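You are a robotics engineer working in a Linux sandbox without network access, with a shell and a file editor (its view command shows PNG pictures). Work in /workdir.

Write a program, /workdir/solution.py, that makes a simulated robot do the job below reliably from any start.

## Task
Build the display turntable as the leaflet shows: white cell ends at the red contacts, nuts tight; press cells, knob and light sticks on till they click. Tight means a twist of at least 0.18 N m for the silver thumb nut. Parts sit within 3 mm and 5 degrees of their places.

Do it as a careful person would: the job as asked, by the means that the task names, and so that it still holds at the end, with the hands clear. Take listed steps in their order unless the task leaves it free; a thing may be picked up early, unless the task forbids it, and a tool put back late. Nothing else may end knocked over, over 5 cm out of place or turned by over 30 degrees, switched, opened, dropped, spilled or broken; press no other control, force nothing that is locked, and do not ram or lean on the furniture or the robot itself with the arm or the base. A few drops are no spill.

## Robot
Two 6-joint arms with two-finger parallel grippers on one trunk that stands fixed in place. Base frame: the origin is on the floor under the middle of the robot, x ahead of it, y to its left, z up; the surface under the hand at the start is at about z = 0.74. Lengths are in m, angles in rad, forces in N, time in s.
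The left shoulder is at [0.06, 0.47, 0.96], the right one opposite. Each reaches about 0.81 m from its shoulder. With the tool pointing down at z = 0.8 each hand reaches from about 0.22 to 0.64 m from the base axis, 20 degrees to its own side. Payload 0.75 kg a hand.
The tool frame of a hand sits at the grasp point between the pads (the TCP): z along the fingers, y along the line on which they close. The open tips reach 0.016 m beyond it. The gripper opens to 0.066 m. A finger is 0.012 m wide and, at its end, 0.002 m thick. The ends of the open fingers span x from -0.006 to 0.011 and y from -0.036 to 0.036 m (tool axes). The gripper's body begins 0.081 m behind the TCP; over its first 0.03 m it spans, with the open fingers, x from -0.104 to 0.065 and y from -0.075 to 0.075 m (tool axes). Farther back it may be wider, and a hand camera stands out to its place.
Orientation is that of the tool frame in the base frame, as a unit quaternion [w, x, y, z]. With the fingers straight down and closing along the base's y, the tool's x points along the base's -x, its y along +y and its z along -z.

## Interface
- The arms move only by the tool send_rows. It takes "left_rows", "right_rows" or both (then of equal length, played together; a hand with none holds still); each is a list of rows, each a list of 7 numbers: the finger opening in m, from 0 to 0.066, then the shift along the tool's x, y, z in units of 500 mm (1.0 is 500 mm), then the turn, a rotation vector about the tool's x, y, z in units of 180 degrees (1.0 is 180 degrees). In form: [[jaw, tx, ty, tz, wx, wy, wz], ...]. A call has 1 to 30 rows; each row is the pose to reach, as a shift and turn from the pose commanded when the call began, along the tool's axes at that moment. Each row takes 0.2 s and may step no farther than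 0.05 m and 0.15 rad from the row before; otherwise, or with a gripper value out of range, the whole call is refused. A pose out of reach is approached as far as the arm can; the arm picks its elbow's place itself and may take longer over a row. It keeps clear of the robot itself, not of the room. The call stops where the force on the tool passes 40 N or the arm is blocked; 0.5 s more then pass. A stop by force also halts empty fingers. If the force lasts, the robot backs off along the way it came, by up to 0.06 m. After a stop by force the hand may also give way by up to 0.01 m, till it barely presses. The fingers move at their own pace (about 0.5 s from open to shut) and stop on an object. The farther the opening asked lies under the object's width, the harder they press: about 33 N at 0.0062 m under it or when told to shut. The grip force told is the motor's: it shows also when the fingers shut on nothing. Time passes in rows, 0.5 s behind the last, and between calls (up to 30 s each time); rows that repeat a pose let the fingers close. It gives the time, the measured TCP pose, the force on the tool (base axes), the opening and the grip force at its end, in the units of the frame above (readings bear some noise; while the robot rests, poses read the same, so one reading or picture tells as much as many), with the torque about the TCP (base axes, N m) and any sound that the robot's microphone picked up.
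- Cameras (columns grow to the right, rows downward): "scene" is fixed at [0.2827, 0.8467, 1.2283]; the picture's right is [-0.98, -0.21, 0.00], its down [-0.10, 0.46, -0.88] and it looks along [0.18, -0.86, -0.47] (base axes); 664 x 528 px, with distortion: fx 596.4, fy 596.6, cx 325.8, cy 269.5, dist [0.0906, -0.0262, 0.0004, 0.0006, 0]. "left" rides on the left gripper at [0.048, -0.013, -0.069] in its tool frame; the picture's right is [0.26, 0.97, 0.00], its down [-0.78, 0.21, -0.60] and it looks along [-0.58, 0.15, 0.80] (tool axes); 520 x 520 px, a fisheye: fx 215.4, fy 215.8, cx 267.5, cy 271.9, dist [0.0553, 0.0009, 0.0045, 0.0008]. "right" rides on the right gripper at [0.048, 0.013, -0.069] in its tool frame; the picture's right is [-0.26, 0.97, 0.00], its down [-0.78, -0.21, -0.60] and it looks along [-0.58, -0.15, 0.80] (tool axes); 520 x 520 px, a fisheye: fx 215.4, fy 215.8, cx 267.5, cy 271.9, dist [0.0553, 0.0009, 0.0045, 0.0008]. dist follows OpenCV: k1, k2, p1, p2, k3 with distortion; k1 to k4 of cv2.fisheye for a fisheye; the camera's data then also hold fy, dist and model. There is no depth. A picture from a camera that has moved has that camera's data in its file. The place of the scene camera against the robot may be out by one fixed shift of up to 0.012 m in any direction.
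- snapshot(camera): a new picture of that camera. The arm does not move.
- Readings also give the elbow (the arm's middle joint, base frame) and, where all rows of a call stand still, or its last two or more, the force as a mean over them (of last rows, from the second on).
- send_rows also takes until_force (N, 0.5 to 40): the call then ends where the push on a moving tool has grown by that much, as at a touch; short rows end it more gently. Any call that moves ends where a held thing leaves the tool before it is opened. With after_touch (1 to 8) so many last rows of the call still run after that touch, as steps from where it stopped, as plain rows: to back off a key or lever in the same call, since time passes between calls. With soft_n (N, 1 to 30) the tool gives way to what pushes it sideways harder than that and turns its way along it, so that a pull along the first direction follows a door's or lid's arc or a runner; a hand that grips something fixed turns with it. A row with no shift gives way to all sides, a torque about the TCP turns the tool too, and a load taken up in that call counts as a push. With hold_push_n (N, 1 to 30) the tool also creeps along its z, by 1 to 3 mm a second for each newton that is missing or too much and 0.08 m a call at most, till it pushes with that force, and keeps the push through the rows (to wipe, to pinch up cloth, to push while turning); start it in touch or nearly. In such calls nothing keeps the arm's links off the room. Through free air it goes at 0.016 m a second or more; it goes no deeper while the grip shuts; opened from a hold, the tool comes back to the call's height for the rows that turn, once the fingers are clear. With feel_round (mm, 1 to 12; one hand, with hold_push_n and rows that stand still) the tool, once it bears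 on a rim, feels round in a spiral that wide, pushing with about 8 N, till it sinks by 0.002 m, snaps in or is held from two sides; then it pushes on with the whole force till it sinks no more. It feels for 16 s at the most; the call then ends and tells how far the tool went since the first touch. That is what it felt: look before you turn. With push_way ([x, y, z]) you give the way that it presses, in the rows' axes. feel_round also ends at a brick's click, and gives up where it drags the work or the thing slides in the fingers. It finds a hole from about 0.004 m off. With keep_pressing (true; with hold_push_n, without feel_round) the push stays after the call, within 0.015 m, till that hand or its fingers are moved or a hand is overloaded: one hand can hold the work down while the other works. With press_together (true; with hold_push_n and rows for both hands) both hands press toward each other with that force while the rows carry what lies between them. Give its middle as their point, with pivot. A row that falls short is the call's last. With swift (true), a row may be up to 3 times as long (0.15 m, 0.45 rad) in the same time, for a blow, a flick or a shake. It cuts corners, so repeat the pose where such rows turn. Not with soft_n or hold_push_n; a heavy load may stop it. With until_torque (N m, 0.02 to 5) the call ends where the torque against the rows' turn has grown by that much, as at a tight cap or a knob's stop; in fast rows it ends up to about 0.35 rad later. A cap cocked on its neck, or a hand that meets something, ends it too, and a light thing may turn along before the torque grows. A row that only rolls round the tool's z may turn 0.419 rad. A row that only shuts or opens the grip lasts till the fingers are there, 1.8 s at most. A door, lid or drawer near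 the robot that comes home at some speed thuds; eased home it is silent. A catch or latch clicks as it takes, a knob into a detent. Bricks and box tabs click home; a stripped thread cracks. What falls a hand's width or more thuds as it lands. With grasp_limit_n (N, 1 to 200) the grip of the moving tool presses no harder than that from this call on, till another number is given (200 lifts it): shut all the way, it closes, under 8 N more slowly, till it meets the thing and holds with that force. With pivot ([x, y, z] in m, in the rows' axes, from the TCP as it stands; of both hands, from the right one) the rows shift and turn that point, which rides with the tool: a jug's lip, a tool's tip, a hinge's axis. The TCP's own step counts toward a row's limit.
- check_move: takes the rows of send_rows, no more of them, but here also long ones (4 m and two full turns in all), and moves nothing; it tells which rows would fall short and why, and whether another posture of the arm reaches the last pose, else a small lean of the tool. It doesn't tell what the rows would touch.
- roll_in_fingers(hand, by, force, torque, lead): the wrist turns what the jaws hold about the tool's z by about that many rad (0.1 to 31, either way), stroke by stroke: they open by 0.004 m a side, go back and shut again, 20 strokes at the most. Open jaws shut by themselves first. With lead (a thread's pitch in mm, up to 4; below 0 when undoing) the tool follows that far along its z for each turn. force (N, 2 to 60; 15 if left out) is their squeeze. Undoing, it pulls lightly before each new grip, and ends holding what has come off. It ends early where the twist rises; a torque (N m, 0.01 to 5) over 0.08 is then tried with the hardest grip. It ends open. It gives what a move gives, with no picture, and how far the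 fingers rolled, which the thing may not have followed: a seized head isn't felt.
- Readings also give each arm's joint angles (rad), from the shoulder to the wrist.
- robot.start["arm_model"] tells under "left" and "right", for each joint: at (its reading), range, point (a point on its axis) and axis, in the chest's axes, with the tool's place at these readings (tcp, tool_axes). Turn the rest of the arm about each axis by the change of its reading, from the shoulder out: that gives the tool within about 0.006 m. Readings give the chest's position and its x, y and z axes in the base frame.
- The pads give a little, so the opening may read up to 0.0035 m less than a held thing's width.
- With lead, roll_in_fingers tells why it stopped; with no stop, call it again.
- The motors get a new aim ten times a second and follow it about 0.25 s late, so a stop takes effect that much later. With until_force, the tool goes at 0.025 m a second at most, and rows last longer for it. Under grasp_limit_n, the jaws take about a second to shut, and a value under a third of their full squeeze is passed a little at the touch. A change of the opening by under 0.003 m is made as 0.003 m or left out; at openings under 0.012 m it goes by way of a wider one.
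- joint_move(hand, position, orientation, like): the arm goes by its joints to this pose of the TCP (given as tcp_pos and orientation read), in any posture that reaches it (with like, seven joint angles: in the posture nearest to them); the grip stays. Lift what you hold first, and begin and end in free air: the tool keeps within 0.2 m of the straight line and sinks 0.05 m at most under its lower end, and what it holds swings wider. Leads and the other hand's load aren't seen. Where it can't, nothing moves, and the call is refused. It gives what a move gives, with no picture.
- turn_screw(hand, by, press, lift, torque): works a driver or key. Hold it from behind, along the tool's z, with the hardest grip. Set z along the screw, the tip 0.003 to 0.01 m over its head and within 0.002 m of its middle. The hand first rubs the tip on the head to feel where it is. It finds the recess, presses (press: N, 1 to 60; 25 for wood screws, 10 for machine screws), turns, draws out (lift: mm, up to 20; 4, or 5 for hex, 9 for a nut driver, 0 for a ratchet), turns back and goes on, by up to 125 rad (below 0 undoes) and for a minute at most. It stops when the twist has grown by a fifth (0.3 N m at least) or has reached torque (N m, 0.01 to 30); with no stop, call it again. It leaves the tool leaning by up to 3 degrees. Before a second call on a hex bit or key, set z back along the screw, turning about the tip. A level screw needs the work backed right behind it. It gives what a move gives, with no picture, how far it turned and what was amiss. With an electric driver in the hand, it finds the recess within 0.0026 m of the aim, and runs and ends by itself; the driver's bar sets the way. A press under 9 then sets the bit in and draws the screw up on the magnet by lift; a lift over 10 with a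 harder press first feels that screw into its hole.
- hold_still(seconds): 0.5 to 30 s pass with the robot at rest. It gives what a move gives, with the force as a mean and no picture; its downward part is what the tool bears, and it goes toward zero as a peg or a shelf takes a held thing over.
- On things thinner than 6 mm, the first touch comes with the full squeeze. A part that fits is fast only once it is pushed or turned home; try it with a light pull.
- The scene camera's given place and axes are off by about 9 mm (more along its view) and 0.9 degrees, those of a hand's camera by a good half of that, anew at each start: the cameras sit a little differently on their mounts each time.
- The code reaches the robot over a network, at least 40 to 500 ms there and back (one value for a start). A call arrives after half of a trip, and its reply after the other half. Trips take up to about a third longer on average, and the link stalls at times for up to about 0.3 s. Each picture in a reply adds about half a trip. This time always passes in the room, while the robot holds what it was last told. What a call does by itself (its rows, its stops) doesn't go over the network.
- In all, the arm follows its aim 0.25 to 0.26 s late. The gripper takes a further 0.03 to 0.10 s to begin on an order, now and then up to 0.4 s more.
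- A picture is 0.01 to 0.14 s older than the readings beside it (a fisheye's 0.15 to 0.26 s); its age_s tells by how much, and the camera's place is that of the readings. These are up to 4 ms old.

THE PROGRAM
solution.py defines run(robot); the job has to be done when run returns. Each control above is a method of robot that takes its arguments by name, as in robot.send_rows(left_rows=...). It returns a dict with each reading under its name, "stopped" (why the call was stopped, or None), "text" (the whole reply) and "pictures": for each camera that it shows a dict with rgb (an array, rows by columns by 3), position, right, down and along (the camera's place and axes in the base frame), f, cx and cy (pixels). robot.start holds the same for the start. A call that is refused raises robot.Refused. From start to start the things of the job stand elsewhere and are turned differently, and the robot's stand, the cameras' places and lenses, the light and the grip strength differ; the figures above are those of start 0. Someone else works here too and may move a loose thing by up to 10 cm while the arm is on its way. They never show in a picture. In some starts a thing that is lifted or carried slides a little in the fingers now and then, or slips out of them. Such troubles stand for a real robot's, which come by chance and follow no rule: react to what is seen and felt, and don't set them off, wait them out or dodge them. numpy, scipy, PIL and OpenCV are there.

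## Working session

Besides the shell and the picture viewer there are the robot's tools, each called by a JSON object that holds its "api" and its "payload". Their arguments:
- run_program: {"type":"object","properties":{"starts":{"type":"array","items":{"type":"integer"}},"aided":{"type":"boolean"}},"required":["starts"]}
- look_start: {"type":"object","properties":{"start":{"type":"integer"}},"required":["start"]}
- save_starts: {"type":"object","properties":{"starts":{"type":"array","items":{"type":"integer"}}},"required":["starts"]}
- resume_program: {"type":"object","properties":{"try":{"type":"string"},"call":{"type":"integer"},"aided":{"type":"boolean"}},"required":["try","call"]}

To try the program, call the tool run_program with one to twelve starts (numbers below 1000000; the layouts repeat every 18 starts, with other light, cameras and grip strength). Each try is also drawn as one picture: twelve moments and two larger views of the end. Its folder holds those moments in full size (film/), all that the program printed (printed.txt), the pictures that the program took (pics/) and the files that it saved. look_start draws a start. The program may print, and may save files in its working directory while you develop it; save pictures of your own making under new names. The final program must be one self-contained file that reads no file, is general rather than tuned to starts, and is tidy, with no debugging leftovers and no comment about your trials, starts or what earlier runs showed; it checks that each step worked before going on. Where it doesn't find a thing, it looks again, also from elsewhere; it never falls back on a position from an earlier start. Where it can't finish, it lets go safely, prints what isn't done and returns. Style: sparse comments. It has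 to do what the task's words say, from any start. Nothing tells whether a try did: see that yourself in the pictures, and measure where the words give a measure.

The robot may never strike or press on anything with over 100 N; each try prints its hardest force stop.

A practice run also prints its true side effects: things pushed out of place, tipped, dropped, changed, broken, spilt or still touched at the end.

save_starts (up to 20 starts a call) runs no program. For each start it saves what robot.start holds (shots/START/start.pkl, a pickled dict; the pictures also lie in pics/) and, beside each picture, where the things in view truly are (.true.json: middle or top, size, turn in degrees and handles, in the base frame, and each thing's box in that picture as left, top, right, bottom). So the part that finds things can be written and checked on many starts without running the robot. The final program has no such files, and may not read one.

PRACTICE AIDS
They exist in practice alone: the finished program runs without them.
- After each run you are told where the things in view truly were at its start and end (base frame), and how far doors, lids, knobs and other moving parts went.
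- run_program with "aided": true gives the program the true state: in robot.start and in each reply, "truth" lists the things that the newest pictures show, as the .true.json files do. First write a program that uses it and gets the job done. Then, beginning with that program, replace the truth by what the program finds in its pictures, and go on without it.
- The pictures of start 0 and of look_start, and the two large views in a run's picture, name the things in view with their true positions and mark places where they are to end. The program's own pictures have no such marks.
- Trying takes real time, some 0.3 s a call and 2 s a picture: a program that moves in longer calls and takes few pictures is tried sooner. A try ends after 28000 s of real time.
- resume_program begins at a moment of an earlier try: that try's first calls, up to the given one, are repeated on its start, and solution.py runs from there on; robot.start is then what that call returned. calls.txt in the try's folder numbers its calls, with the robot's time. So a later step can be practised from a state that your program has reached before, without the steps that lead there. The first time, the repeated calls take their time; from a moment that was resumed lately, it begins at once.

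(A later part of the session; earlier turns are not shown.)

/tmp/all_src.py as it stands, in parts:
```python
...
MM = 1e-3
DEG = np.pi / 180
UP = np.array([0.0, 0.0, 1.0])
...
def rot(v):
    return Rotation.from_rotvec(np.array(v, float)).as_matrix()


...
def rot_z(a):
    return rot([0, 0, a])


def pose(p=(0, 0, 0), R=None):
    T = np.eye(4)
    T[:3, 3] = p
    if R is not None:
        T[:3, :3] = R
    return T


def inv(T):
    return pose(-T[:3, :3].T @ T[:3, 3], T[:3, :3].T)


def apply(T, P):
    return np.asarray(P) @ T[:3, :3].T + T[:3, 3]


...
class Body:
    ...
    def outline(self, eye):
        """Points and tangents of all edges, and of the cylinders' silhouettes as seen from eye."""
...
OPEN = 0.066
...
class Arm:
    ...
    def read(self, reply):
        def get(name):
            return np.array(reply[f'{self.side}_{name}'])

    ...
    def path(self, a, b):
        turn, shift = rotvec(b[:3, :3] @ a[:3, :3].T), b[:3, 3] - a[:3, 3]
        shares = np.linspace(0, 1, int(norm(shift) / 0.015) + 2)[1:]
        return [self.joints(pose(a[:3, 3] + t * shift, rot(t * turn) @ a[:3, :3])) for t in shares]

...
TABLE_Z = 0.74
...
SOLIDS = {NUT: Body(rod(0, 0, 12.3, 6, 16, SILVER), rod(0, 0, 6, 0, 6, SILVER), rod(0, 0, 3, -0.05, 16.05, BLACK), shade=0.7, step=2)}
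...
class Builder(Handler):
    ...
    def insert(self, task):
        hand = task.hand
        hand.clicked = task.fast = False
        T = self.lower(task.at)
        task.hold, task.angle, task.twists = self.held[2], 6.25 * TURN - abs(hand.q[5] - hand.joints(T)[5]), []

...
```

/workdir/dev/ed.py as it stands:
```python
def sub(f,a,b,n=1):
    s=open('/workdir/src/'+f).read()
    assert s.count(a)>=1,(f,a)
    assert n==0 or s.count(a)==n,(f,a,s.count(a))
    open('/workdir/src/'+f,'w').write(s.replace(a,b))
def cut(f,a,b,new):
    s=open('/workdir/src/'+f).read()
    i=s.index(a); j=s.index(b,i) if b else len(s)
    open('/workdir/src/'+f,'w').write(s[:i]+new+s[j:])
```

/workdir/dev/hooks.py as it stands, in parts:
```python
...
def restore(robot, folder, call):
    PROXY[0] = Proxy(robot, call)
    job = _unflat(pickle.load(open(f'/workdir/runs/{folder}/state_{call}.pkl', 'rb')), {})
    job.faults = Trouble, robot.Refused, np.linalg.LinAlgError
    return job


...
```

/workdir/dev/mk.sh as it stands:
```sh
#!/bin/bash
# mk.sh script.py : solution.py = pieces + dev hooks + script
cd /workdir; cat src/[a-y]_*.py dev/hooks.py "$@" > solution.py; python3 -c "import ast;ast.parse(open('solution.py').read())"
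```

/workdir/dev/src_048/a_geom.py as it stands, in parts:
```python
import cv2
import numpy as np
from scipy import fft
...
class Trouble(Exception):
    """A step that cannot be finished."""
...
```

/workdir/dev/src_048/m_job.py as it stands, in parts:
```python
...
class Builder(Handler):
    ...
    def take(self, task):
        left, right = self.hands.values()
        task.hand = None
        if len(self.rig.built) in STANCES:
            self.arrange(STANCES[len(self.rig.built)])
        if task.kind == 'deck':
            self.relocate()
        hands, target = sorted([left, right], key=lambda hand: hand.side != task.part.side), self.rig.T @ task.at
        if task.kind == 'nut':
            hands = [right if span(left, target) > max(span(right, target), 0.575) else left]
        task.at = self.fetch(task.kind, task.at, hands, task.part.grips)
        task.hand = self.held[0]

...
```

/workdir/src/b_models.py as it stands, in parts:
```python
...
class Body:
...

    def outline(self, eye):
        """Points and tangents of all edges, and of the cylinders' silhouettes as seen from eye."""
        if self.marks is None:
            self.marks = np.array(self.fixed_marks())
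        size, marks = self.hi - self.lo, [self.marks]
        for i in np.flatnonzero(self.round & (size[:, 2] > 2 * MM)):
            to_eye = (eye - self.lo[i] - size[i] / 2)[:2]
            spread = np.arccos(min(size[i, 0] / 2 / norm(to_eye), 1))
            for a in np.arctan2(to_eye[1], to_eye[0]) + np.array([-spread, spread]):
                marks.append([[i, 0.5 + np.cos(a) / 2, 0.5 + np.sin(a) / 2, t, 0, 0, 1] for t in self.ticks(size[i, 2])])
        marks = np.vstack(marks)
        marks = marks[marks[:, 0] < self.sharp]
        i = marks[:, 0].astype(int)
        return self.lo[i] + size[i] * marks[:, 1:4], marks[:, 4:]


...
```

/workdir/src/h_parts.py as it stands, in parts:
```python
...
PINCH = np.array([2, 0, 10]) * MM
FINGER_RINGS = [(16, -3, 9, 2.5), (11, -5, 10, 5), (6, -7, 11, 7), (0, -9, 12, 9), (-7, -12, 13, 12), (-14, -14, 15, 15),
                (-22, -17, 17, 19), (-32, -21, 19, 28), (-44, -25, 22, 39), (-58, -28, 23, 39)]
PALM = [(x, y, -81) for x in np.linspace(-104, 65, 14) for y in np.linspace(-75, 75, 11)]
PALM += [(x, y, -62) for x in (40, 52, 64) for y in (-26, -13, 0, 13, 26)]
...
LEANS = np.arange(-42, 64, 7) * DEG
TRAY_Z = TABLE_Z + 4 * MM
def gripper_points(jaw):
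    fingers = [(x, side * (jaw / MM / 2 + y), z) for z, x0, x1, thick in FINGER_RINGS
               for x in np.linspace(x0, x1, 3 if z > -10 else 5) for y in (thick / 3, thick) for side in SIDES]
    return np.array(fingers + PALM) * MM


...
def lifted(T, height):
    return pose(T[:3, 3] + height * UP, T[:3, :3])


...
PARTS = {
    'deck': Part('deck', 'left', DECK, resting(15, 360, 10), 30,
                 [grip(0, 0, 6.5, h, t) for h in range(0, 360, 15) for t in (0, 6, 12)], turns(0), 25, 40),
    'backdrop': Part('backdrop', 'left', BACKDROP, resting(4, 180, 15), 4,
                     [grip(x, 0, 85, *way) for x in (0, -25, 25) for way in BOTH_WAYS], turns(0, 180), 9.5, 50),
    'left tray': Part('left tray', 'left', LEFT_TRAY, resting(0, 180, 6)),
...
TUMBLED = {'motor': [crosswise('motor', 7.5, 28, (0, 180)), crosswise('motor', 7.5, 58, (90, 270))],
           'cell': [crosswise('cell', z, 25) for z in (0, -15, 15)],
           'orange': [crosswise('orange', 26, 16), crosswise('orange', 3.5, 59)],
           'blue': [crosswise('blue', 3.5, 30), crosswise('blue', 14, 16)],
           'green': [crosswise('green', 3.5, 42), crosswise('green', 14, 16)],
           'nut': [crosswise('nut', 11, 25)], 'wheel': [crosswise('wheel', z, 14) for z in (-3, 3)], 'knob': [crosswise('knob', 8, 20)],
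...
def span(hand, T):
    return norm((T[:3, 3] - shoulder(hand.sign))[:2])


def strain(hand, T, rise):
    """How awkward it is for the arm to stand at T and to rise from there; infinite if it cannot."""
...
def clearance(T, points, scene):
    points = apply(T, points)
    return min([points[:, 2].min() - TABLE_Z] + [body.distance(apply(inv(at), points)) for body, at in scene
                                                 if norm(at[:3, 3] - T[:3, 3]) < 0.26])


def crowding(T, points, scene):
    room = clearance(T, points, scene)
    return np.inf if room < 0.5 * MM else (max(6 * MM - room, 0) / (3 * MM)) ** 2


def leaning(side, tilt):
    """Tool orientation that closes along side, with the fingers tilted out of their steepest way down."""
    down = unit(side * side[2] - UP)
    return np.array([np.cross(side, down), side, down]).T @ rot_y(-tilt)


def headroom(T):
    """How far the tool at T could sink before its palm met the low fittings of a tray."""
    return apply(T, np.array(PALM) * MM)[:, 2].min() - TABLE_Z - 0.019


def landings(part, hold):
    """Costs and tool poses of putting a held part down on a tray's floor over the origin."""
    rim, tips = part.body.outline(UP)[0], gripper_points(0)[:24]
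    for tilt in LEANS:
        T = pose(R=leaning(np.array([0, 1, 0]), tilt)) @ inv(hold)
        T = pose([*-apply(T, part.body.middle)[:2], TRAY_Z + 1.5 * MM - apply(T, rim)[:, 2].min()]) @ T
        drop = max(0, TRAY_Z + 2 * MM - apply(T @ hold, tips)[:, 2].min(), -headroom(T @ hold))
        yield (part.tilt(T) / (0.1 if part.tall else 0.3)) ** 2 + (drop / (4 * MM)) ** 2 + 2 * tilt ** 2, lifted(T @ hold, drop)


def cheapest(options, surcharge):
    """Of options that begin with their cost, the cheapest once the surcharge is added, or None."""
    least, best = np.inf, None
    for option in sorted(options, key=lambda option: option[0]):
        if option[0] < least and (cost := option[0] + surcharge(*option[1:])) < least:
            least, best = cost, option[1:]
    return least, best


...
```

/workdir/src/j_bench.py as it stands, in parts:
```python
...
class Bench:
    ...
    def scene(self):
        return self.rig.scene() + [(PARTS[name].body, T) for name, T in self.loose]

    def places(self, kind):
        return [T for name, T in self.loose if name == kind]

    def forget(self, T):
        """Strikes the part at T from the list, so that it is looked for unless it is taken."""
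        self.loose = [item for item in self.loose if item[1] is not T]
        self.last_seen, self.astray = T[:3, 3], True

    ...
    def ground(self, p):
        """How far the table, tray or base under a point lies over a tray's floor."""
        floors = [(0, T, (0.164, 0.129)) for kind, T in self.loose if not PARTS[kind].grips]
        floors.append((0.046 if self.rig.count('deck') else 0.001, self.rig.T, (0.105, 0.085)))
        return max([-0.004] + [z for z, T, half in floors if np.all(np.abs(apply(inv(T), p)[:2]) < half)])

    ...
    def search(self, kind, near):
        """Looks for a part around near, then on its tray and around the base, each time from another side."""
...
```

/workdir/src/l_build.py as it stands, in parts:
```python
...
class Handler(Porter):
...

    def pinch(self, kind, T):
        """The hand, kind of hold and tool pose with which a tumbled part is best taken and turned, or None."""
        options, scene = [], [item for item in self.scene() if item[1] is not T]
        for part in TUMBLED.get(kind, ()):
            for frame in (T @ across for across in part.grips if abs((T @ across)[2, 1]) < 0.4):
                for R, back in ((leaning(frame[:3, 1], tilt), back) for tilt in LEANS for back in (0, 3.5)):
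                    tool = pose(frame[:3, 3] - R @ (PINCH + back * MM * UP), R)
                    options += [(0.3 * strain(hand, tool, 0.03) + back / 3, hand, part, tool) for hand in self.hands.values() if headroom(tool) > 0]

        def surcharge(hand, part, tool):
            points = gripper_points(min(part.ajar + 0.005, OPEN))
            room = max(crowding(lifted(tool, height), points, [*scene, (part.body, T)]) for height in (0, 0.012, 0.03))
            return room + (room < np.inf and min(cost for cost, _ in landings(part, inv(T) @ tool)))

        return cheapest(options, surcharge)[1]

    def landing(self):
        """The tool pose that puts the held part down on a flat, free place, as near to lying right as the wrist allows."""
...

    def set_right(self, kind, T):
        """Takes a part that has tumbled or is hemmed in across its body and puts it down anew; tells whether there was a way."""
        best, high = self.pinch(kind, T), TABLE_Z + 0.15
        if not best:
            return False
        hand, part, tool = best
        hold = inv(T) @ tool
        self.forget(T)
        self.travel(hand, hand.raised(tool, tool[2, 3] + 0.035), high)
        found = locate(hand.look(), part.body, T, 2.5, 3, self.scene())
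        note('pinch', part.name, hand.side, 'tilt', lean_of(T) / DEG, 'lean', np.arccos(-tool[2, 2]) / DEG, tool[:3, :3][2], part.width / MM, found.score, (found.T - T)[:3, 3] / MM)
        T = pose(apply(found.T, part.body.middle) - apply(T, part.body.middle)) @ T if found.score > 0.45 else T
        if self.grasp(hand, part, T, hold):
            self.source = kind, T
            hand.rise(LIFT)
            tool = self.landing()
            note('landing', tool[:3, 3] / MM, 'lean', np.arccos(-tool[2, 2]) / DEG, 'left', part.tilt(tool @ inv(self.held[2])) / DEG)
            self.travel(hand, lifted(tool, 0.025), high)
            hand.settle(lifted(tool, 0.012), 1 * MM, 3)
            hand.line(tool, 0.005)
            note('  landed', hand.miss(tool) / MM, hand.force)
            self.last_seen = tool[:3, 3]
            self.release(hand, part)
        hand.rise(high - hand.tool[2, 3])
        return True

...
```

```bash
cd /workdir/dev; cat > off.py <<'E'
"""offline job from a checkpoint"""
import os,glob,re,sys
sys.path.insert(0,'/workdir/dev'); os.makedirs('/tmp/off',exist_ok=True); os.chdir('/tmp/off')
open('/tmp/off/all.py','w').write(''.join(open(f).read() for f in sorted(glob.glob('/workdir/src/[a-y]_*.py'))+['/workdir/dev/hooks.py']))
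exec(compile(open('/tmp/off/all.py').read(),'/tmp/off/all.py','exec'))
print=say
class Fake:
    start={}; Refused=RuntimeError
def job_at(run,k):
    ks=[int(re.findall(r'\d+',f)[-1]) for f in glob.glob(f'/workdir/runs/{run}/state_*.pkl')]
    job=restore(Fake(),run,max([x for x in ks if x<=k] or [min(ks)]))
    if not hasattr(job,'flats'):
        first=restore(Fake(),run,min(ks))
        job.flats=[T[:3,3]*[1,1,0] for kind,T in first.loose if kind in ('motor','orange','blue','green','knob','nut')]
    return job
E
cat > a_tmp.py <<'E'
from off import *
rng=np.random.default_rng(1)
for run in ('044_start2','044_start10'):
  for kind,tilt,k in [('cell',57,170),('cell',0,130),('motor',20,0),('motor',90,0),('green',137,260),('green',180,260),('blue',117,230),('orange',119,200),('nut',90,400),('nut',47,400),('wheel',0,700),('knob',90,800),('stick',90,900)]:
    out=[]
    for n in range(3):
        job=job_at(run,k); part=PARTS[kind]; body=SOLIDS.get(part.body,part.body)
        if not job.places(kind): continue
        home=job.places(kind)[0]; job.forget(home)
        for _ in range(200):
            p=home[:3,3]+rng.uniform(0,1)*(job.rig.T-home)[:3,3]+np.r_[rng.normal(0,0.02,2),0]
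            T=pose(p,rot_z(rng.uniform(0,6.3))@rot([tilt*DEG,0,0])); T[2,3]+=TRAY_Z+job.ground(p)-apply(T,body.outline(UP)[0])[:,2].min()
            if clearance(T,body.outline(UP)[0],job.scene())>-0.5*MM and p[0]>job.front: break
        job.loose.insert(0,(kind,T)); t=time.time(); b=job.pinch(kind,T); t=time.time()-t
        if not b: out.append(f'none {t:.0f}s {(T[:3,3]/MM).round()}'); continue
        hand,pp,tool=b; job.forget(T); job.held=hand,pp,inv(T)@tool
        try: L=job.landing(); out.append(f'{hand.side[0]} w{pp.width/MM:.0f} {np.arccos(-tool[2,2])/DEG:.0f}>{np.arccos(-L[2,2])/DEG:.0f} left {pp.tilt(L@inv(job.held[2]))/DEG:.0f} drop {(apply(L@inv(job.held[2]),body.outline(UP)[0])[:,2].min()-TRAY_Z)/MM:.0f} {t:.0f}s')
        except Trouble as e: out.append('no landing')
    print(kind,tilt,' | '.join(out))
E
python3 a_tmp.py
```

```text
cell 57 r w25 15>14 left 5 drop 2 2s | r w25 15>14 left 5 drop 2 1s | no landing
cell 0 no landing | no landing | no landing
motor 20 no landing | none 1s [405.  -5. 750.] | r w58 0>14 left 6 drop 2 0s
motor 90 r w58 21>35 left 34 drop 2 0s | r w58 35>42 left 13 drop 2 1s | r w58 35>35 left 20 drop 2 0s
green 137 r w42 24>56 left 61 drop 4 3s | r w42 49>42 left 46 drop 2 6s | no landing
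green 180 r w42 42>56 left 82 drop 3 15s | r w42 42>56 left 82 drop 3 17s | r w42 42>56 left 82 drop 3 15s
blue 117 l w30 35>56 left 26 drop 16 4s | r w16 42>42 left 33 drop 2 3s | l w30 35>56 left 26 drop 14 4s
orange 119 no landing | r w59 42>49 left 28 drop 2 4s | r w59 42>49 left 28 drop 2 2s
nut 90 l w25 18>42 left 48 drop 3 2s | l w25 29>42 left 20 drop 2 1s | l w25 29>49 left 13 drop 2 2s
nut 47 l w25 8>28 left 12 drop 2 2s | l w25 21>21 left 5 drop 2 2s | l w25 31>14 left 4 drop 2 1s
wheel 0 l w14 42>35 left 13 drop 2 29s | l w14 35>42 left 13 drop 2 21s | l w14 35>42 left 13 drop 2 18s
knob 90 
stick 90 l w16 15>63 left 13 drop 3 4s | l w16 18>63 left 27 drop 2 2s | l w16 6>63 left 27 drop 3 2s
cell 57 no landing | r w25 26>7 left 6 drop 2 4s | r w25 15>14 left 5 drop 2 1s
cell 0 r w25 42>35 left 13 drop 2 16s | r w25 42>35 left 13 drop 2 22s | r w25 42>35 left 13 drop 2 20s
motor 20 r w58 7>7 left 6 drop 2 0s | r w58 7>7 left 6 drop 2 0s | r w58 14>7 left 1 drop 2 0s
motor 90 r w58 35>42 left 13 drop 2 0s | r w58 35>42 left 13 drop 2 0s | r w58 21>49 left 20 drop 3 0s
green 137 no landing | no landing | r w42 15>56 left 95 drop 5 1s
green 180 r w42 42>56 left 82 drop 3 6s | r w42 42>56 left 82 drop 3 3s | no landing
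blue 117 no landing | no landing | no landing
orange 119 no landing | no landing | none 0s [ 663. -128.  774.]
nut 90 l w25 33>49 left 13 drop 2 2s | l w25 22>49 left 20 drop 2 3s | l w25 22>49 left 20 drop 2 2s
nut 47 l w25 8>28 left 12 drop 2 2s | l w25 28>14 left 5 drop 2 3s | l w25 19>21 left 11 drop 2 3s
wheel 0 l w14 35>42 left 13 drop 2 19s | l w14 42>35 left 13 drop 2 25s | l w14 28>42 left 20 drop 2 19s
knob 90 r w20 22>49 left 20 drop 2 1s | r w20 29>49 left 13 drop 2 3s | r w20 22>49 left 20 drop 2 2s
stick 90 l w16 22>63 left 6 drop 2 4s | l w16 9>63 left 20 drop 3 1s | l w16 18>63 left 27 drop 3 1s/tmp/off/all.py:174: RuntimeWarning: divide by zero encountered in scalar divide
  spread = np.arccos(min(size[i, 0] / 2 / norm(to_eye), 1))
```

```bash
cd /workdir; python3 - <<'E'
import sys; sys.path.insert(0,'dev')
from ed import *
sub('a_geom.py',"import cv2\n","from functools import cached_property\n\nimport cv2\n")
sub('b_models.py','''    def outline(self, eye):''','''    @cached_property
    def rim(self):
        return self.outline(np.ones(3))[0]

    def outline(self, eye):''')
sub('j_bench.py',"body.outline(UP)[0]","body.rim")
cut('h_parts.py',"PALM = [","LYING =",'''PALM = np.array([(x, y, -81) for x in np.linspace(-104, 65, 14) for y in np.linspace(-75, 75, 11)]
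                + [(x, y, -62) for x in (40, 52, 64) for y in (-26, -13, 0, 13, 26)]) * MM
''')
sub('h_parts.py',"    return np.array(fingers + PALM) * MM","    return np.vstack([np.array(fingers) * MM, PALM])")
sub('h_parts.py',"apply(T, np.array(PALM) * MM)","apply(T, PALM)")
cut('h_parts.py','def landings(','def cheapest','''def landings(part, hold):
    """Costs and tool poses of putting a held part down on a tray's floor over the origin."""
    tips = np.array([(x, 0, z) for z, *xs, _ in FINGER_RINGS for x in xs]) * MM
    for tilt in LEANS:
        T = pose(R=leaning(np.array([0, 1, 0]), tilt)) @ inv(hold)
        T = pose([*-apply(T, part.body.middle)[:2], TRAY_Z + 1.5 * MM - apply(T, part.body.rim)[:, 2].min()]) @ T
        drop = max(0, TRAY_Z + 2 * MM - apply(T @ hold, tips)[:, 2].min(), -headroom(T @ hold))
        yield (part.tilt(T) / (0.1 if part.tall else 0.3)) ** 2 + (drop / (4 * MM)) ** 2 + 2 * tilt ** 2, lifted(T @ hold, drop)


''')
cut('l_build.py','    def pinch(','    def set_right','''    def pinch(self, hand, kind, T):
        """The kind of hold and the tool pose with which a tumbled part is best taken and turned, or None."""
        options, scene = [], [item for item in self.scene() if item[1] is not T]
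        for part in TUMBLED.get(kind, ()):
            for frame in (T @ across for across in part.grips if abs((T @ across)[2, 1]) < 0.4):
                for R, back in ((leaning(frame[:3, 1], tilt), back) for tilt in LEANS for back in (0, 3.5)):
                    tool = pose(frame[:3, 3] - R @ (PINCH + back * MM * UP), R)
                    if headroom(tool) > 0 and (cost := 0.3 * strain(hand, tool, 0.03)) < np.inf:
                        options.append((cost + back / 3 + min(cost for cost, _ in landings(part, inv(T) @ tool)), part, tool))

        def hindrance(part, tool):
            points = gripper_points(min(part.ajar + 0.005, OPEN))
            return max(crowding(lifted(tool, height), points, [*scene, (part.body, T)]) for height in (0, 0.012, 0.03))

        return cheapest(options, hindrance)[1]

    def landing(self):
        """The tool pose that puts the held part down on a flat, free place, as near to lying right as the wrist allows."""
        (hand, part, hold), scene = self.held, self.scene()
        lane = [np.array([self.front + x, y, -4 * MM]) for x in np.arange(0.08, 0.35, 0.05) for y in (self.gap[0] + 0.045, self.gap[1] - 0.045)]
        flats = [(p, (max(span(self.hands[part.side], pose(p)) - 0.54, 0) / 0.04) ** 2 + 2 * (p[2] < 0)) for p in self.flats + lane
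                 if clearance(pose(p + (TRAY_Z + 0.025) * UP), np.zeros((1, 3)), scene) > 0.018 and self.ground(p) < p[2] + 0.5 * MM]
        options = [(cost + far + 0.3 * strain(hand, T, 0.03), T) for cost, tool in landings(part, hold)
                   for p, far in flats for twin in ROUND for T in [pose(p) @ twin @ tool]]
        points = np.vstack([gripper_points(part.ajar), apply(inv(hold), part.body.rim)])
        best = cheapest(options, lambda T: crowding(lifted(T, 4 * MM), points, scene))[1]
        if not best:
            raise Trouble(f'there is no room for the {part.name}')
        return best[0]

''')
sub('l_build.py','''        best, high = self.pinch(kind, T), TABLE_Z + 0.15
        if not best:
            return False
        hand, part, tool = best
        hold = inv(T) @ tool
''','''        for hand in self.preferred(PARTS[kind]):
            if best := self.pinch(hand, kind, T):
                break
        else:
            return False
        part, tool = best
        hold, high = inv(T) @ tool, TABLE_Z + 0.15
''')
sub('j_bench.py','''    def forget(self''','''    def preferred(self, part):
        return sorted(self.hands.values(), key=lambda hand: hand.side != part.side)

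    def forget(self''')
sub('m_job.py',"sorted([left, right], key=lambda hand: hand.side != task.part.side), self.rig.T","self.preferred(task.part), self.rig.T")
E
cd dev; sed -i 's/body.outline(UP)\[0\]/body.rim/g; s/b=job.pinch(kind,T)/hand=job.preferred(part)[0]; b=job.pinch(hand,kind,T)/; s/hand,pp,tool=b/pp,tool=b/; s/{t:.0f}s.)$/{t:.0f}s {(L[:2,3]\/MM).round()}'"'"')/' a_tmp.py; sed -i "s/out.append(f'none {t:.0f}s {(L.*/out.append('none'); continue/" a_tmp.py; time python3 a_tmp.py
```

```text
cell 57 r w25 15>14 left 5 drop 2 1s [ 378. -255.] | r w25 15>14 left 5 drop 2 1s [ 383. -253.] | r w25 15>14 left 5 drop 2 1s [ 378. -255.]
cell 0 r w25 42>35 left 13 drop -2 3s [401. -63.] | r w25 42>35 left 13 drop -2 3s [401. -63.] | r w25 42>35 left 13 drop -2 5s [416. -75.]
motor 20 r w58 14>28 left 6 drop 2 0s [ 398. -244.] | none 1s [405.  -5. 750.] | r w58 0>14 left 6 drop 2 0s [ 391. -248.]
motor 90 r w58 21>35 left 34 drop 2 0s [ 400. -242.] | r w58 35>42 left 13 drop 2 0s [ 393. -254.] | r w58 35>35 left 20 drop 2 0s [ 400. -243.]
green 137 r w42 24>56 left 61 drop 4 1s [ 478. -186.] | r w42 49>42 left 46 drop 2 1s [ 403. -241.] | r w42 42>42 left 53 drop 2 1s [ 403. -241.]
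green 180 r w42 42>56 left 82 drop 3 3s [ 478. -187.] | r w42 42>56 left 82 drop 3 3s [ 478. -187.] | r w42 42>56 left 82 drop 3 3s [ 478. -187.]
blue 117 r w30 28>49 left 40 drop 2 1s [ 400. -178.] | r w16 42>42 left 33 drop 2 1s [ 399. -243.] | r w30 22>49 left 47 drop 2 1s [ 401. -179.]
orange 119 r w59 35>49 left 35 drop 2 1s [ 400. -262.] | r w59 42>49 left 28 drop 2 1s [ 399. -261.] | r w59 42>49 left 28 drop 2 1s [ 399. -261.]
nut 90 l w25 18>42 left 48 drop 3 2s [343. 407.] | l w25 29>42 left 20 drop 2 1s [334. 293.] | l w25 29>49 left 13 drop 2 1s [328. 282.]
nut 47 l w25 8>28 left 12 drop 2 1s [332. 292.] | l w25 21>21 left 5 drop 2 1s [331. 290.] | l w25 31>14 left 4 drop 2 1s [334. 409.]
wheel 0 l w14 42>35 left 13 drop 2 9s [333. 238.] | l w14 35>42 left 13 drop 2 5s [335. 237.] | l w14 35>42 left 13 drop 2 15s [336. 239.]
knob 90 
stick 90 l w16 15>63 left 13 drop 3 1s [340. 235.] | l w16 6>63 left 27 drop 3 0s [340. 235.] | l w16 6>63 left 27 drop 2 1s [333. 232.]
cell 57 r w25 15>14 left 5 drop 2 2s [ 506. -189.] | r w25 28>7 left 2 drop 2 2s [ 496. -194.] | r w25 15>14 left 5 drop 2 1s [ 506. -189.]
cell 0 r w25 42>35 left 13 drop 2 6s [ 477. -206.] | r w25 42>35 left 13 drop 2 6s [ 490. -198.] | r w25 42>35 left 13 drop 2 4s [ 490. -198.]
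motor 20 r w58 7>7 left 6 drop 2 0s [ 497. -194.] | r w58 7>7 left 6 drop 2 0s [ 494. -196.] | none 0s [509.  63. 750.]
motor 90 r w58 14>49 left 27 drop 2 0s [ 495. -204.] | r w58 35>42 left 13 drop 2 0s [ 493. -202.] | r w58 7>49 left 34 drop 2 0s [ 496. -205.]
green 137 r w42 21>56 left 92 drop 3 0s [ 482. -184.] | r w42 20>56 left 85 drop 3 0s [ 482. -184.] | r w42 49>42 left 46 drop 2 1s [ 484. -205.]
green 180 r w42 35>56 left 89 drop 5 1s [ 484. -186.] | r w42 35>56 left 89 drop 5 1s [ 484. -186.] | r w42 42>56 left 82 drop 3 1s [ 482. -184.]
blue 117 r w30 21>49 left 55 drop 2 1s [ 483. -186.] | r w30 15>49 left 54 drop 2 1s [ 483. -186.] | r w30 35>49 left 33 drop 3 1s [ 486. -189.]
orange 119 r w59 49>42 left 28 drop 2 0s [ 481. -208.] | r w59 38>49 left 36 drop 2 0s [ 498. -213.] | none 0s [574. -40. 770.]
nut 90 l w25 29>42 left 20 drop 2 1s [422. 389.] | l w25 22>49 left 20 drop 2 1s [420. 377.] | l w25 35>42 left 13 drop 2 1s [422. 389.]
nut 47 l w25 4>35 left 12 drop 2 3s [429. 383.] | l w25 4>35 left 12 drop 2 4s [431. 382.] | l w25 15>21 left 12 drop 2 1s [421. 385.]
wheel 0 l w14 42>35 left 13 drop 2 8s [428. 334.] | l w14 42>35 left 13 drop 2 7s [428. 334.] | l w14 28>42 left 20 drop 2 9s [427. 319.]
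knob 90 r w20 29>49 left 13 drop 2 1s [ 487. -190.] | r w20 29>49 left 13 drop 2 0s [ 487. -190.] | r w20 22>49 left 20 drop 2 0s [ 487. -190.]
stick 90 l w16 29>63 left 1 drop 2 1s [447. 274.] | l w16 19>63 left 20 drop 3 1s [446. 274.] | l w16 42>42 left 6 drop 2 1s [431. 382.]
real	2m53.085s
user	2m51.299s
sys	0m0.520s
```

```bash
cd /workdir; dev/mk.sh dev/x11.py
```

```text
(no output)
```

{"api": "run_program", "payload": {"starts": [20,21,22,23], "aided": true}}

```text
start 20: the program ran to its end; ended at 2072 s after 1007 calls; force stops 0; side effects: none; picture: runs/049_start20/film.png
truly, at the start (base frame, m): turntable base middle [0.426, 0.034, 0.77], turned 14.0 degrees; gear motor middle [0.397, -0.247, 0.757], turned -2.0 degrees; green gear middle [0.474, -0.172, 0.754], turned -92.0 degrees; blue gear middle [0.399, -0.17, 0.754], turned -92.0 degrees; orange gear middle [0.557, -0.175, 0.768], turned -92.0 degrees; plywood deck middle [0.457, 0.315, 0.763], turned -92.0 degrees; red wheel middle [0.295, 0.41, 0.751], turned -92.0 degrees; red wheel middle [0.293, 0.35, 0.751], turned -92.0 degrees; red wheel middle [0.291, 0.29, 0.751], turned -92.0 degrees; red wheel middle [0.289, 0.23, 0.751], turned -92.0 degrees; round platter middle [0.591, -0.35, 0.765], turned 13.0 degrees; green backdrop middle [0.575, 0.312, 0.794], turned -92.0 degrees; round cell middle [0.317, -0.2, 0.757], turned -92.0 degrees; round cell middle [0.314, -0.3, 0.757], turned -92.0 degrees; silver thumb nut middle [0.34, 0.409, 0.752], turned -92.0 degrees; silver thumb nut middle [0.338, 0.349, 0.752], turned -92.0 degrees
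truly, at the end (base frame, m): turntable base middle [0.426, 0.034, 0.77], turned 13.0 degrees; gear motor middle [0.397, -0.247, 0.757], turned -2.0 degrees; green gear middle [0.486, -0.173, 0.754], turned -99.0 degrees; blue gear middle [0.497, -0.041, 0.754], turned 21.0 degrees; orange gear middle [0.566, -0.169, 0.768], turned -114.0 degrees; plywood deck middle [0.456, 0.315, 0.763], turned -92.0 degrees; red wheel middle [0.293, 0.41, 0.751], turned -92.0 degrees; red wheel middle [0.291, 0.35, 0.751], turned -92.0 degrees; red wheel middle [0.29, 0.29, 0.751], turned 89.0 degrees; red wheel middle [0.288, 0.231, 0.751], turned -92.0 degrees; round platter middle [0.591, -0.35, 0.765], turned 13.0 degrees; green backdrop middle [0.574, 0.313, 0.794], turned -92.0 degrees; round cell middle [0.317, -0.2, 0.757], turned -92.0 degrees; round cell middle [0.314, -0.299, 0.757], turned -92.0 degrees; silver thumb nut middle [0.348, 0.407, 0.756], turned -7.0 degrees; silver thumb nut middle [0.364, 0.402, 0.768], turned -109.0 degrees

start 21: the program ran to its end; ended at 4790 s after 2666 calls; force stops 0; side effects: ts tub was pushed out of place; picture: runs/049_start21/film.png
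truly, at the start (base frame, m): turntable base middle [0.398, 0.08, 0.77], turned -39.0 degrees; gear motor middle [0.417, -0.203, 0.757], turned 98.0 degrees; green gear middle [0.461, -0.117, 0.754], turned -89.0 degrees; blue gear middle [0.386, -0.118, 0.754], turned -89.0 degrees; orange gear middle [0.544, -0.116, 0.768], turned -89.0 degrees; plywood deck middle [0.452, 0.367, 0.763], turned -89.0 degrees; red wheel middle [0.286, 0.454, 0.751], turned -89.0 degrees; red wheel middle [0.287, 0.394, 0.751], turned -89.0 degrees; red wheel middle [0.288, 0.334, 0.751], turned -89.0 degrees; red wheel middle [0.289, 0.274, 0.751], turned -89.0 degrees; round platter middle [0.54, -0.242, 0.767], turned -101.0 degrees; green backdrop middle [0.57, 0.37, 0.794], turned -89.0 degrees; round cell middle [0.305, -0.152, 0.757], turned -89.0 degrees; round cell middle [0.307, -0.252, 0.757], turned -89.0 degrees; silver thumb nut middle [0.331, 0.455, 0.752], turned -89.0 degrees; silver thumb nut middle [0.332, 0.395, 0.752], turned -89.0 degrees
truly, at the end (base frame, m): turntable base middle [0.396, 0.077, 0.77], turned -41.0 degrees; gear motor middle [0.394, -0.122, 0.781], turned 61.0 degrees; green gear middle [0.474, -0.11, 0.754], turned -108.0 degrees; blue gear middle [0.388, -0.153, 0.754], turned 76.0 degrees; orange gear middle [0.4, -0.098, 0.768], turned 26.0 degrees; plywood deck middle [0.453, 0.369, 0.763], turned -89.0 degrees; red wheel middle [0.286, 0.454, 0.751], turned -89.0 degrees; red wheel middle [0.287, 0.394, 0.751], turned -89.0 degrees; red wheel middle [0.288, 0.334, 0.751], turned -89.0 degrees; red wheel middle [0.288, 0.274, 0.751], turned 91.0 degrees; round platter middle [0.541, -0.236, 0.767], turned -102.0 degrees; green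 backdrop middle [0.57, 0.369, 0.794], turned -89.0 degrees; round cell middle [0.308, -0.143, 0.757], turned -90.0 degrees; round cell middle [0.308, -0.243, 0.757], turned -90.0 degrees; silver thumb nut middle [0.331, 0.455, 0.752], turned -89.0 degrees; silver thumb nut middle [0.335, 0.395, 0.752], turned -18.0 degrees

start 22: the program ran to its end; ended at 3635 s after 1884 calls; force stops 0; side effects: none; picture: runs/049_start22/film.png
truly, at the start (base frame, m): turntable base middle [0.508, 0.022, 0.77], turned -178.0 degrees; gear motor middle [0.49, -0.343, 0.757], turned -145.0 degrees; green gear middle [0.521, -0.219, 0.754], turned -90.0 degrees; blue gear middle [0.446, -0.219, 0.754], turned -90.0 degrees; orange gear middle [0.604, -0.218, 0.768], turned -90.0 degrees; plywood deck middle [0.505, 0.265, 0.763], turned -90.0 degrees; red wheel middle [0.34, 0.355, 0.751], turned -90.0 degrees; red wheel middle [0.34, 0.295, 0.751], turned -90.0 degrees; red wheel middle [0.34, 0.235, 0.751], turned -90.0 degrees; red wheel middle [0.34, 0.175, 0.751], turned -90.0 degrees; round platter middle [0.662, -0.373, 0.763], turned -155.0 degrees; green backdrop middle [0.623, 0.265, 0.794], turned -90.0 degrees; round cell middle [0.366, -0.253, 0.757], turned -90.0 degrees; round cell middle [0.366, -0.353, 0.757], turned -90.0 degrees; silver thumb nut middle [0.385, 0.355, 0.752], turned -90.0 degrees; silver thumb nut middle [0.385, 0.295, 0.752], turned -90.0 degrees
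truly, at the end (base frame, m): turntable base middle [0.509, 0.021, 0.77], turned -178.0 degrees; gear motor middle [0.489, -0.331, 0.773], turned 90.0 degrees; green gear middle [0.522, -0.217, 0.754], turned -92.0 degrees; blue gear middle [0.447, -0.219, 0.754], turned -156.0 degrees; orange gear middle [0.605, -0.217, 0.768], turned -101.0 degrees; plywood deck middle [0.504, 0.265, 0.763], turned -90.0 degrees; red wheel middle [0.338, 0.355, 0.751], turned -90.0 degrees; red wheel middle [0.339, 0.294, 0.751], turned -90.0 degrees; red wheel middle [0.339, 0.234, 0.751], turned -90.0 degrees; red wheel middle [0.34, 0.175, 0.751], turned -90.0 degrees; round platter middle [0.663, -0.373, 0.763], turned -155.0 degrees; green backdrop middle [0.622, 0.266, 0.794], turned -90.0 degrees; round cell middle [0.366, -0.253, 0.757], turned -90.0 degrees; round cell middle [0.368, -0.352, 0.757], turned -89.0 degrees; silver thumb nut middle [0.383, 0.355, 0.752], turned -90.0 degrees; silver thumb nut middle [0.386, 0.295, 0.752], turned -53.0 degrees

start 23: the program ran to its end; ended at 2213 s after 1094 calls; force stops 0; side effects: none; picture: runs/049_start23/film.png
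truly, at the start (base frame, m): turntable base middle [0.509, 0.034, 0.77], turned 20.0 degrees; gear motor middle [0.551, -0.254, 0.757], turned -179.0 degrees; green gear middle [0.585, -0.17, 0.754], turned -92.0 degrees; blue gear middle [0.51, -0.168, 0.754], turned -92.0 degrees; orange gear middle [0.668, -0.173, 0.768], turned -92.0 degrees; plywood deck middle [0.555, 0.315, 0.763], turned -90.0 degrees; red wheel middle [0.39, 0.405, 0.751], turned -90.0 degrees; red wheel middle [0.39, 0.345, 0.751], turned -90.0 degrees; red wheel middle [0.39, 0.285, 0.751], turned -90.0 degrees; red wheel middle [0.39, 0.225, 0.751], turned -90.0 degrees; round platter middle [0.69, -0.32, 0.765], turned -117.0 degrees; green backdrop middle [0.673, 0.315, 0.794], turned -90.0 degrees; round cell middle [0.428, -0.198, 0.757], turned -92.0 degrees; round cell middle [0.424, -0.298, 0.757], turned -92.0 degrees; silver thumb nut middle [0.435, 0.405, 0.752], turned -90.0 degrees; silver thumb nut middle [0.435, 0.345, 0.752], turned -90.0 degrees
truly, at the end (base frame, m): turntable base middle [0.51, 0.029, 0.77], turned 14.0 degrees; gear motor middle [0.537, -0.362, 0.773], turned 103.0 degrees; green gear middle [0.584, -0.17, 0.754], turned -100.0 degrees; blue gear middle [0.505, -0.156, 0.754], turned -127.0 degrees; orange gear middle [0.669, -0.172, 0.768], turned -86.0 degrees; plywood deck middle [0.554, 0.316, 0.763], turned -90.0 degrees; red wheel middle [0.389, 0.406, 0.751], turned -90.0 degrees; red wheel middle [0.388, 0.346, 0.751], turned -90.0 degrees; red wheel middle [0.389, 0.286, 0.751], turned -90.0 degrees; red wheel middle [0.389, 0.226, 0.751], turned -90.0 degrees; round platter middle [0.69, -0.32, 0.765], turned -117.0 degrees; green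 backdrop middle [0.672, 0.316, 0.794], turned -90.0 degrees; round cell middle [0.428, -0.197, 0.757], turned -92.0 degrees; round cell middle [0.425, -0.297, 0.757], turned -92.0 degrees; silver thumb nut middle [0.434, 0.345, 0.752], turned -85.0 degrees; silver thumb nut middle [0.418, 0.149, 0.75], turned 138.0 degrees
```

```bash
cd /workdir; cat > dev/cs.py <<'E'
"""cs.py RUN : cases of a drop experiment, short"""
import sys,re,glob
for d in [x for a in sys.argv[1:] for x in sorted(glob.glob(f'/workdir/runs/{a}*'))]:
    print('\n#####',d.split('/')[-1],end='')
    n=0
    for l in open(d+'/notes.txt'):
        w=l.split()
        if not w: continue
        b=' '.join(w[1:]); k=w[0].split('@')[0]
        if b.startswith('#### case'): print(f'\n{w[-1]}@{k}:',end=' '); n=0; continue
        o=None
        if b.startswith('ADOPT'):
            m=re.search(r'tilt (\S+)(?: true off \[(.*?)\] tilt (\d+))?',b); o=f'A{k}:{float(m[1]):.0f}'+(f'/{m[3]}d{max(abs(float(x)) for x in m[2].split()):.0f}' if m[2] else '')
        elif b.startswith('found') and n is not None and 'explored' in globals(): o='m'+w[3].split('@')[0]
        elif b.startswith('stain'): o='s'
        elif b.startswith('pinch'): o=f"pinch{float(re.search(r'lean (\S+)',b)[1]):.0f}" if False else 'pinch'+re.search(r'lean (\d+)',b)[1]
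        elif b.startswith('landing'): o='land'+re.search(r'lean (\d+)',b)[1]+'/'+re.search(r'left (\d+)',b)[1]
        elif b.startswith('gripped'): o='g'+w[-1].split('.')[0]
        elif b.startswith('pick'): o='pick'+re.search(r'(\d[\d.]*) \d+ \[',b)[1][:4]
        elif b.startswith('no hold'): o='NOHOLD'
        elif b.startswith(('#### RECOVERED',)): o='OK'
        elif b.startswith(('#### FAILED','trouble')): o=b[:90]
        elif w[0][0]=='#' and ('stopped' in b or 'out of reach' in b): o=b[:60]
        elif 'explored' in b: explored=1
        elif 'Error' in l: o=l[:100]
        if o and 'explored' in globals():
            n+=1
            if n<34 or o.startswith(('OK','####')): print(o,end=' ')
    globals().pop('explored',0)
print()
E
sed -i 's/o=f"pinch{float(re.search(r.lean (\\S+).,b)\[1\]):.0f}" if False else /o=/' dev/cs.py; python3 dev/cs.py 049
```

```text
##### 049_start20
cell@58: pick0.87 g49 s m0.79 A81:90/10d6 pick0.94 g49 OK 
green@97: pick0.81 g14 s m0.88 A122:0/0d7 pick0.70 g14 OK 
blue@138: pick0.80 g14 s s m0.36 A173:39/0d8 pinch31 g13 land7/1 send_rows: heard: thud | stopped in row 9 (right hand): the  #### FAILED blue Stopped('stopped in row 9 (right hand): the held thing left the tool; the 
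nut@186: pick0.68 g23 s s s s s m0.29 A241:84/28d4 pinch29 g22 land42/14 s s m0.55 A276:170/0d6 pinch35 g24 land49/86 s s m0.76 A309:0/0d5 pick0.70 g23 OK 
wheel@330: pick0.86 g14 s m0.88 A354:90/90d5 pick0.80 g14 OK 
knob@372: pick0.59 g18 s m0.81 A396:0 pick0.66 g18 OK 
stick@413: pick0.85 g14 s m0.69 A437:0 pick0.76 g14 OK 
orange@453: pick0.96 g14 s s m-0.13 A522:136/0d24 NOHOLD s s m-0.48 A576:124/0d18 pinch21 g7 s m-0.28 A635:175/0d38 NOHOLD s m-0.56 A683:175/0d38 NOHOLD s m-0.93 A731:176/0d40 NOHOLD s m-0.01 A779:0/0d7 pick0.85 g14 OK 
motor@798: pick0.82 g27 s s s s s m0.47 A853:141/90d7 pinch49 g57 land42/50 s m1.42 A877:0/0d6 NOHOLD pinch0 g57 land8/0 s m0.62 A901:178/0d9 pinch35 g27 land63/80 s s s s s m0.33 A962:90/90d6 pinch42 OK 
##### 049_start21
cell@64: pick0.86 g49 s m0.83 A86:92/105d5 pick0.92 g49 OK 
green@105: pick0.86 g14 s m0.78 A130:21/21d3 pinch0 g38 land14/7 s m0.98 A157:0/0d4 pick0.84 g13 OK 
blue@177: pick0 s m0.92 A189:0/0d4 pick0.76 g14 s s s m0.46 A232:85/84d2 pinch21 g14 land42/42 s m0.61 A257:2/0d4 pick0.80 g14 OK 
nut@273: pick0.84 g23 s m0.77 A297:35/30d2 pinch21 g23 land14/3 s m0.67 A321:0/0d2 pick0.74 g23 OK 
wheel@339: pick0.95 g14 s m0.95 A361:90/90d2 pick0.90 g14 OK 
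knob@378: pick0.13 s s s s s s s s s m0.20 A479:0 NOHOLD s s s s s s m0.34 A537:113 NOHOLD s s s s s s s s s s s #### FAILED knob Trouble('the knob cannot be picked up') 
stick@1437: pick0.88 g14 s s s s s s send_rows: left hand out of reach, approached as far as the  #### FAILED stick Stopped('a pose was out of reach') 
orange@1504: pick0.96 g14 s m-0.15 A1570:173/0d38 pinch14 g56 land63/95 s m0.88 A1599:125/124d3 pinch35 g55 land49/40 s m0.17 A1666:0/20d9 pick0.44 g28 s m-0.19 A1727:176/0d39 pinch0 g56 land63/113 s m0.03 A1791:29/24d16 pinch14 g0 s m-0.00 A1851:30/24d15 #### FAILED orange Trouble('the orange gear cannot be picked up') 
motor@1971: pick0.83 g26 s m0.61 A1996:126/124d2 pinch49 g57 land42/34 s s s s s m0.12 A2091:149/0d13 NOHOLD s s s s s m-0.02 A2167:175/0d12 pinch35 g57 land49/95 s s s s m0.47 A2220:133/90d9 pinch42 #### FAILED motor Trouble('the motor cannot be picked up') 
##### 049_start22
cell@61: pick0.90 g49 s m0.86 A83:90/22d3 pick0.92 g49 OK 
green@101: pick0.82 g14 s m0.91 A124:0/0d4 pick0.66 g14 OK 
blue@140: pick0.75 g14 s m0.60 A162:89/90d4 pinch24 g27 land56/54 s m0.96 A187:0/0d4 pick0.75 g14 OK 
nut@203: pick0.82 g23 s s s m0.33 A245:84/47d4 pinch30 g24 land42/14 s m0.77 A272:177/180d4 pinch21 g24 land49/108 s s s s m0.48 A320:77/90d4 pinch35 g23 land28/14 s m0.63 A345:0/0d3 pick0.86 g23 OK 
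wheel@363: pick0.93 g14 s m0.92 A386:3/0d4 pinch35 g12 land42/15 s m1.07 A412:90/90d3 pick0.95 g14 OK 
knob@430: pick0.79 g18 s s s m0.33 A472:91 pinch15 g16 land49/28 s s s s s m0.53 A531:30 pinch1 g16 land21/8 s s s s s m0.40 A589:0 pick0.30 s s s s s #### FAILED knob Trouble('the knob cannot be picked up') 
stick@1148: pick0.90 g14 s m0.64 A1172:1 pick0.85 g14 OK 
orange@1191: pick0.54 g14 s m-0.24 A1253:175/0d40 NOHOLD s m-0.56 A1301:175/0d41 NOHOLD s m-0.83 A1349:174/0d39 NOHOLD s m-1.14 A1397:175/0d38 NOHOLD s m-1.46 A1445:175/0d40 NOHOLD s m-1.75 A1493:175/0d40 NOHOLD s m-0.85 A1541:0/0d4 pick0.92 g14 OK 
motor@1560: pick0.79 g26 s s s m0.36 A1604:160/127d4 pinch33 g15 s s s s m0.39 A1652:123/112d5 pinch6 g58 land42/81 s m0.79 A1677:164/167d3 pinch35 g27 land63/67 s m0.79 A1704:174/0d11 pinch28 g27 land63/83 s s s #### FAILED motor Trouble('the motor cannot be picked up') 
##### 049_start23
cell@58: pick0.99 g49 s m0.85 A80:90/103d6 pick0.85 g49 OK 
green@95: pick0.65 g14 s m0.98 A117:0/0d6 pick0.73 g14 OK 
blue@132: pick0.74 g14 s m0.97 A156:0/0d5 pick0.76 g13 OK 
nut@177: pick0.69 g23 s s s s s s s s s s s s s m-0.09 A314:97/47d14 pick0.87 g23 OK 
wheel@333: pick0.96 g15 s m0.80 A355:90/90d5 pick0.92 g14 OK 
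knob@374: pick0.81 g18 s m0.64 A397:0 NOHOLD s s s s s m0.32 A439:151 pinch35 g15 s s s s s m0.28 A495:56 NOHOLD s s s s m0.24 A533:53 NOHOLD s s s #### FAILED knob Stopped('a pose was out of reach') 
stick@589: pick0.82 g14 s s s s s s s s m-0.31 A692:92 pick0.90 g14 OK 
orange@715: pick0.62 g14 s m0.95 A741:0/0d6 pick0.86 g14 OK 
motor@761: pick0.79 g26 s m0.58 A785:140/90d12 pinch42 g57 land42/56 s m0.82 A813:167/167d7 pinch21 g26 land63/83 s s s s m0.45 A865:90/90d7 pinch42 g26 land35/12 s m0.81 A892:178/0d10 pinch35 g27 land63/82 s s s s #### FAILED motor Trouble('the motor cannot be picked up') 
```

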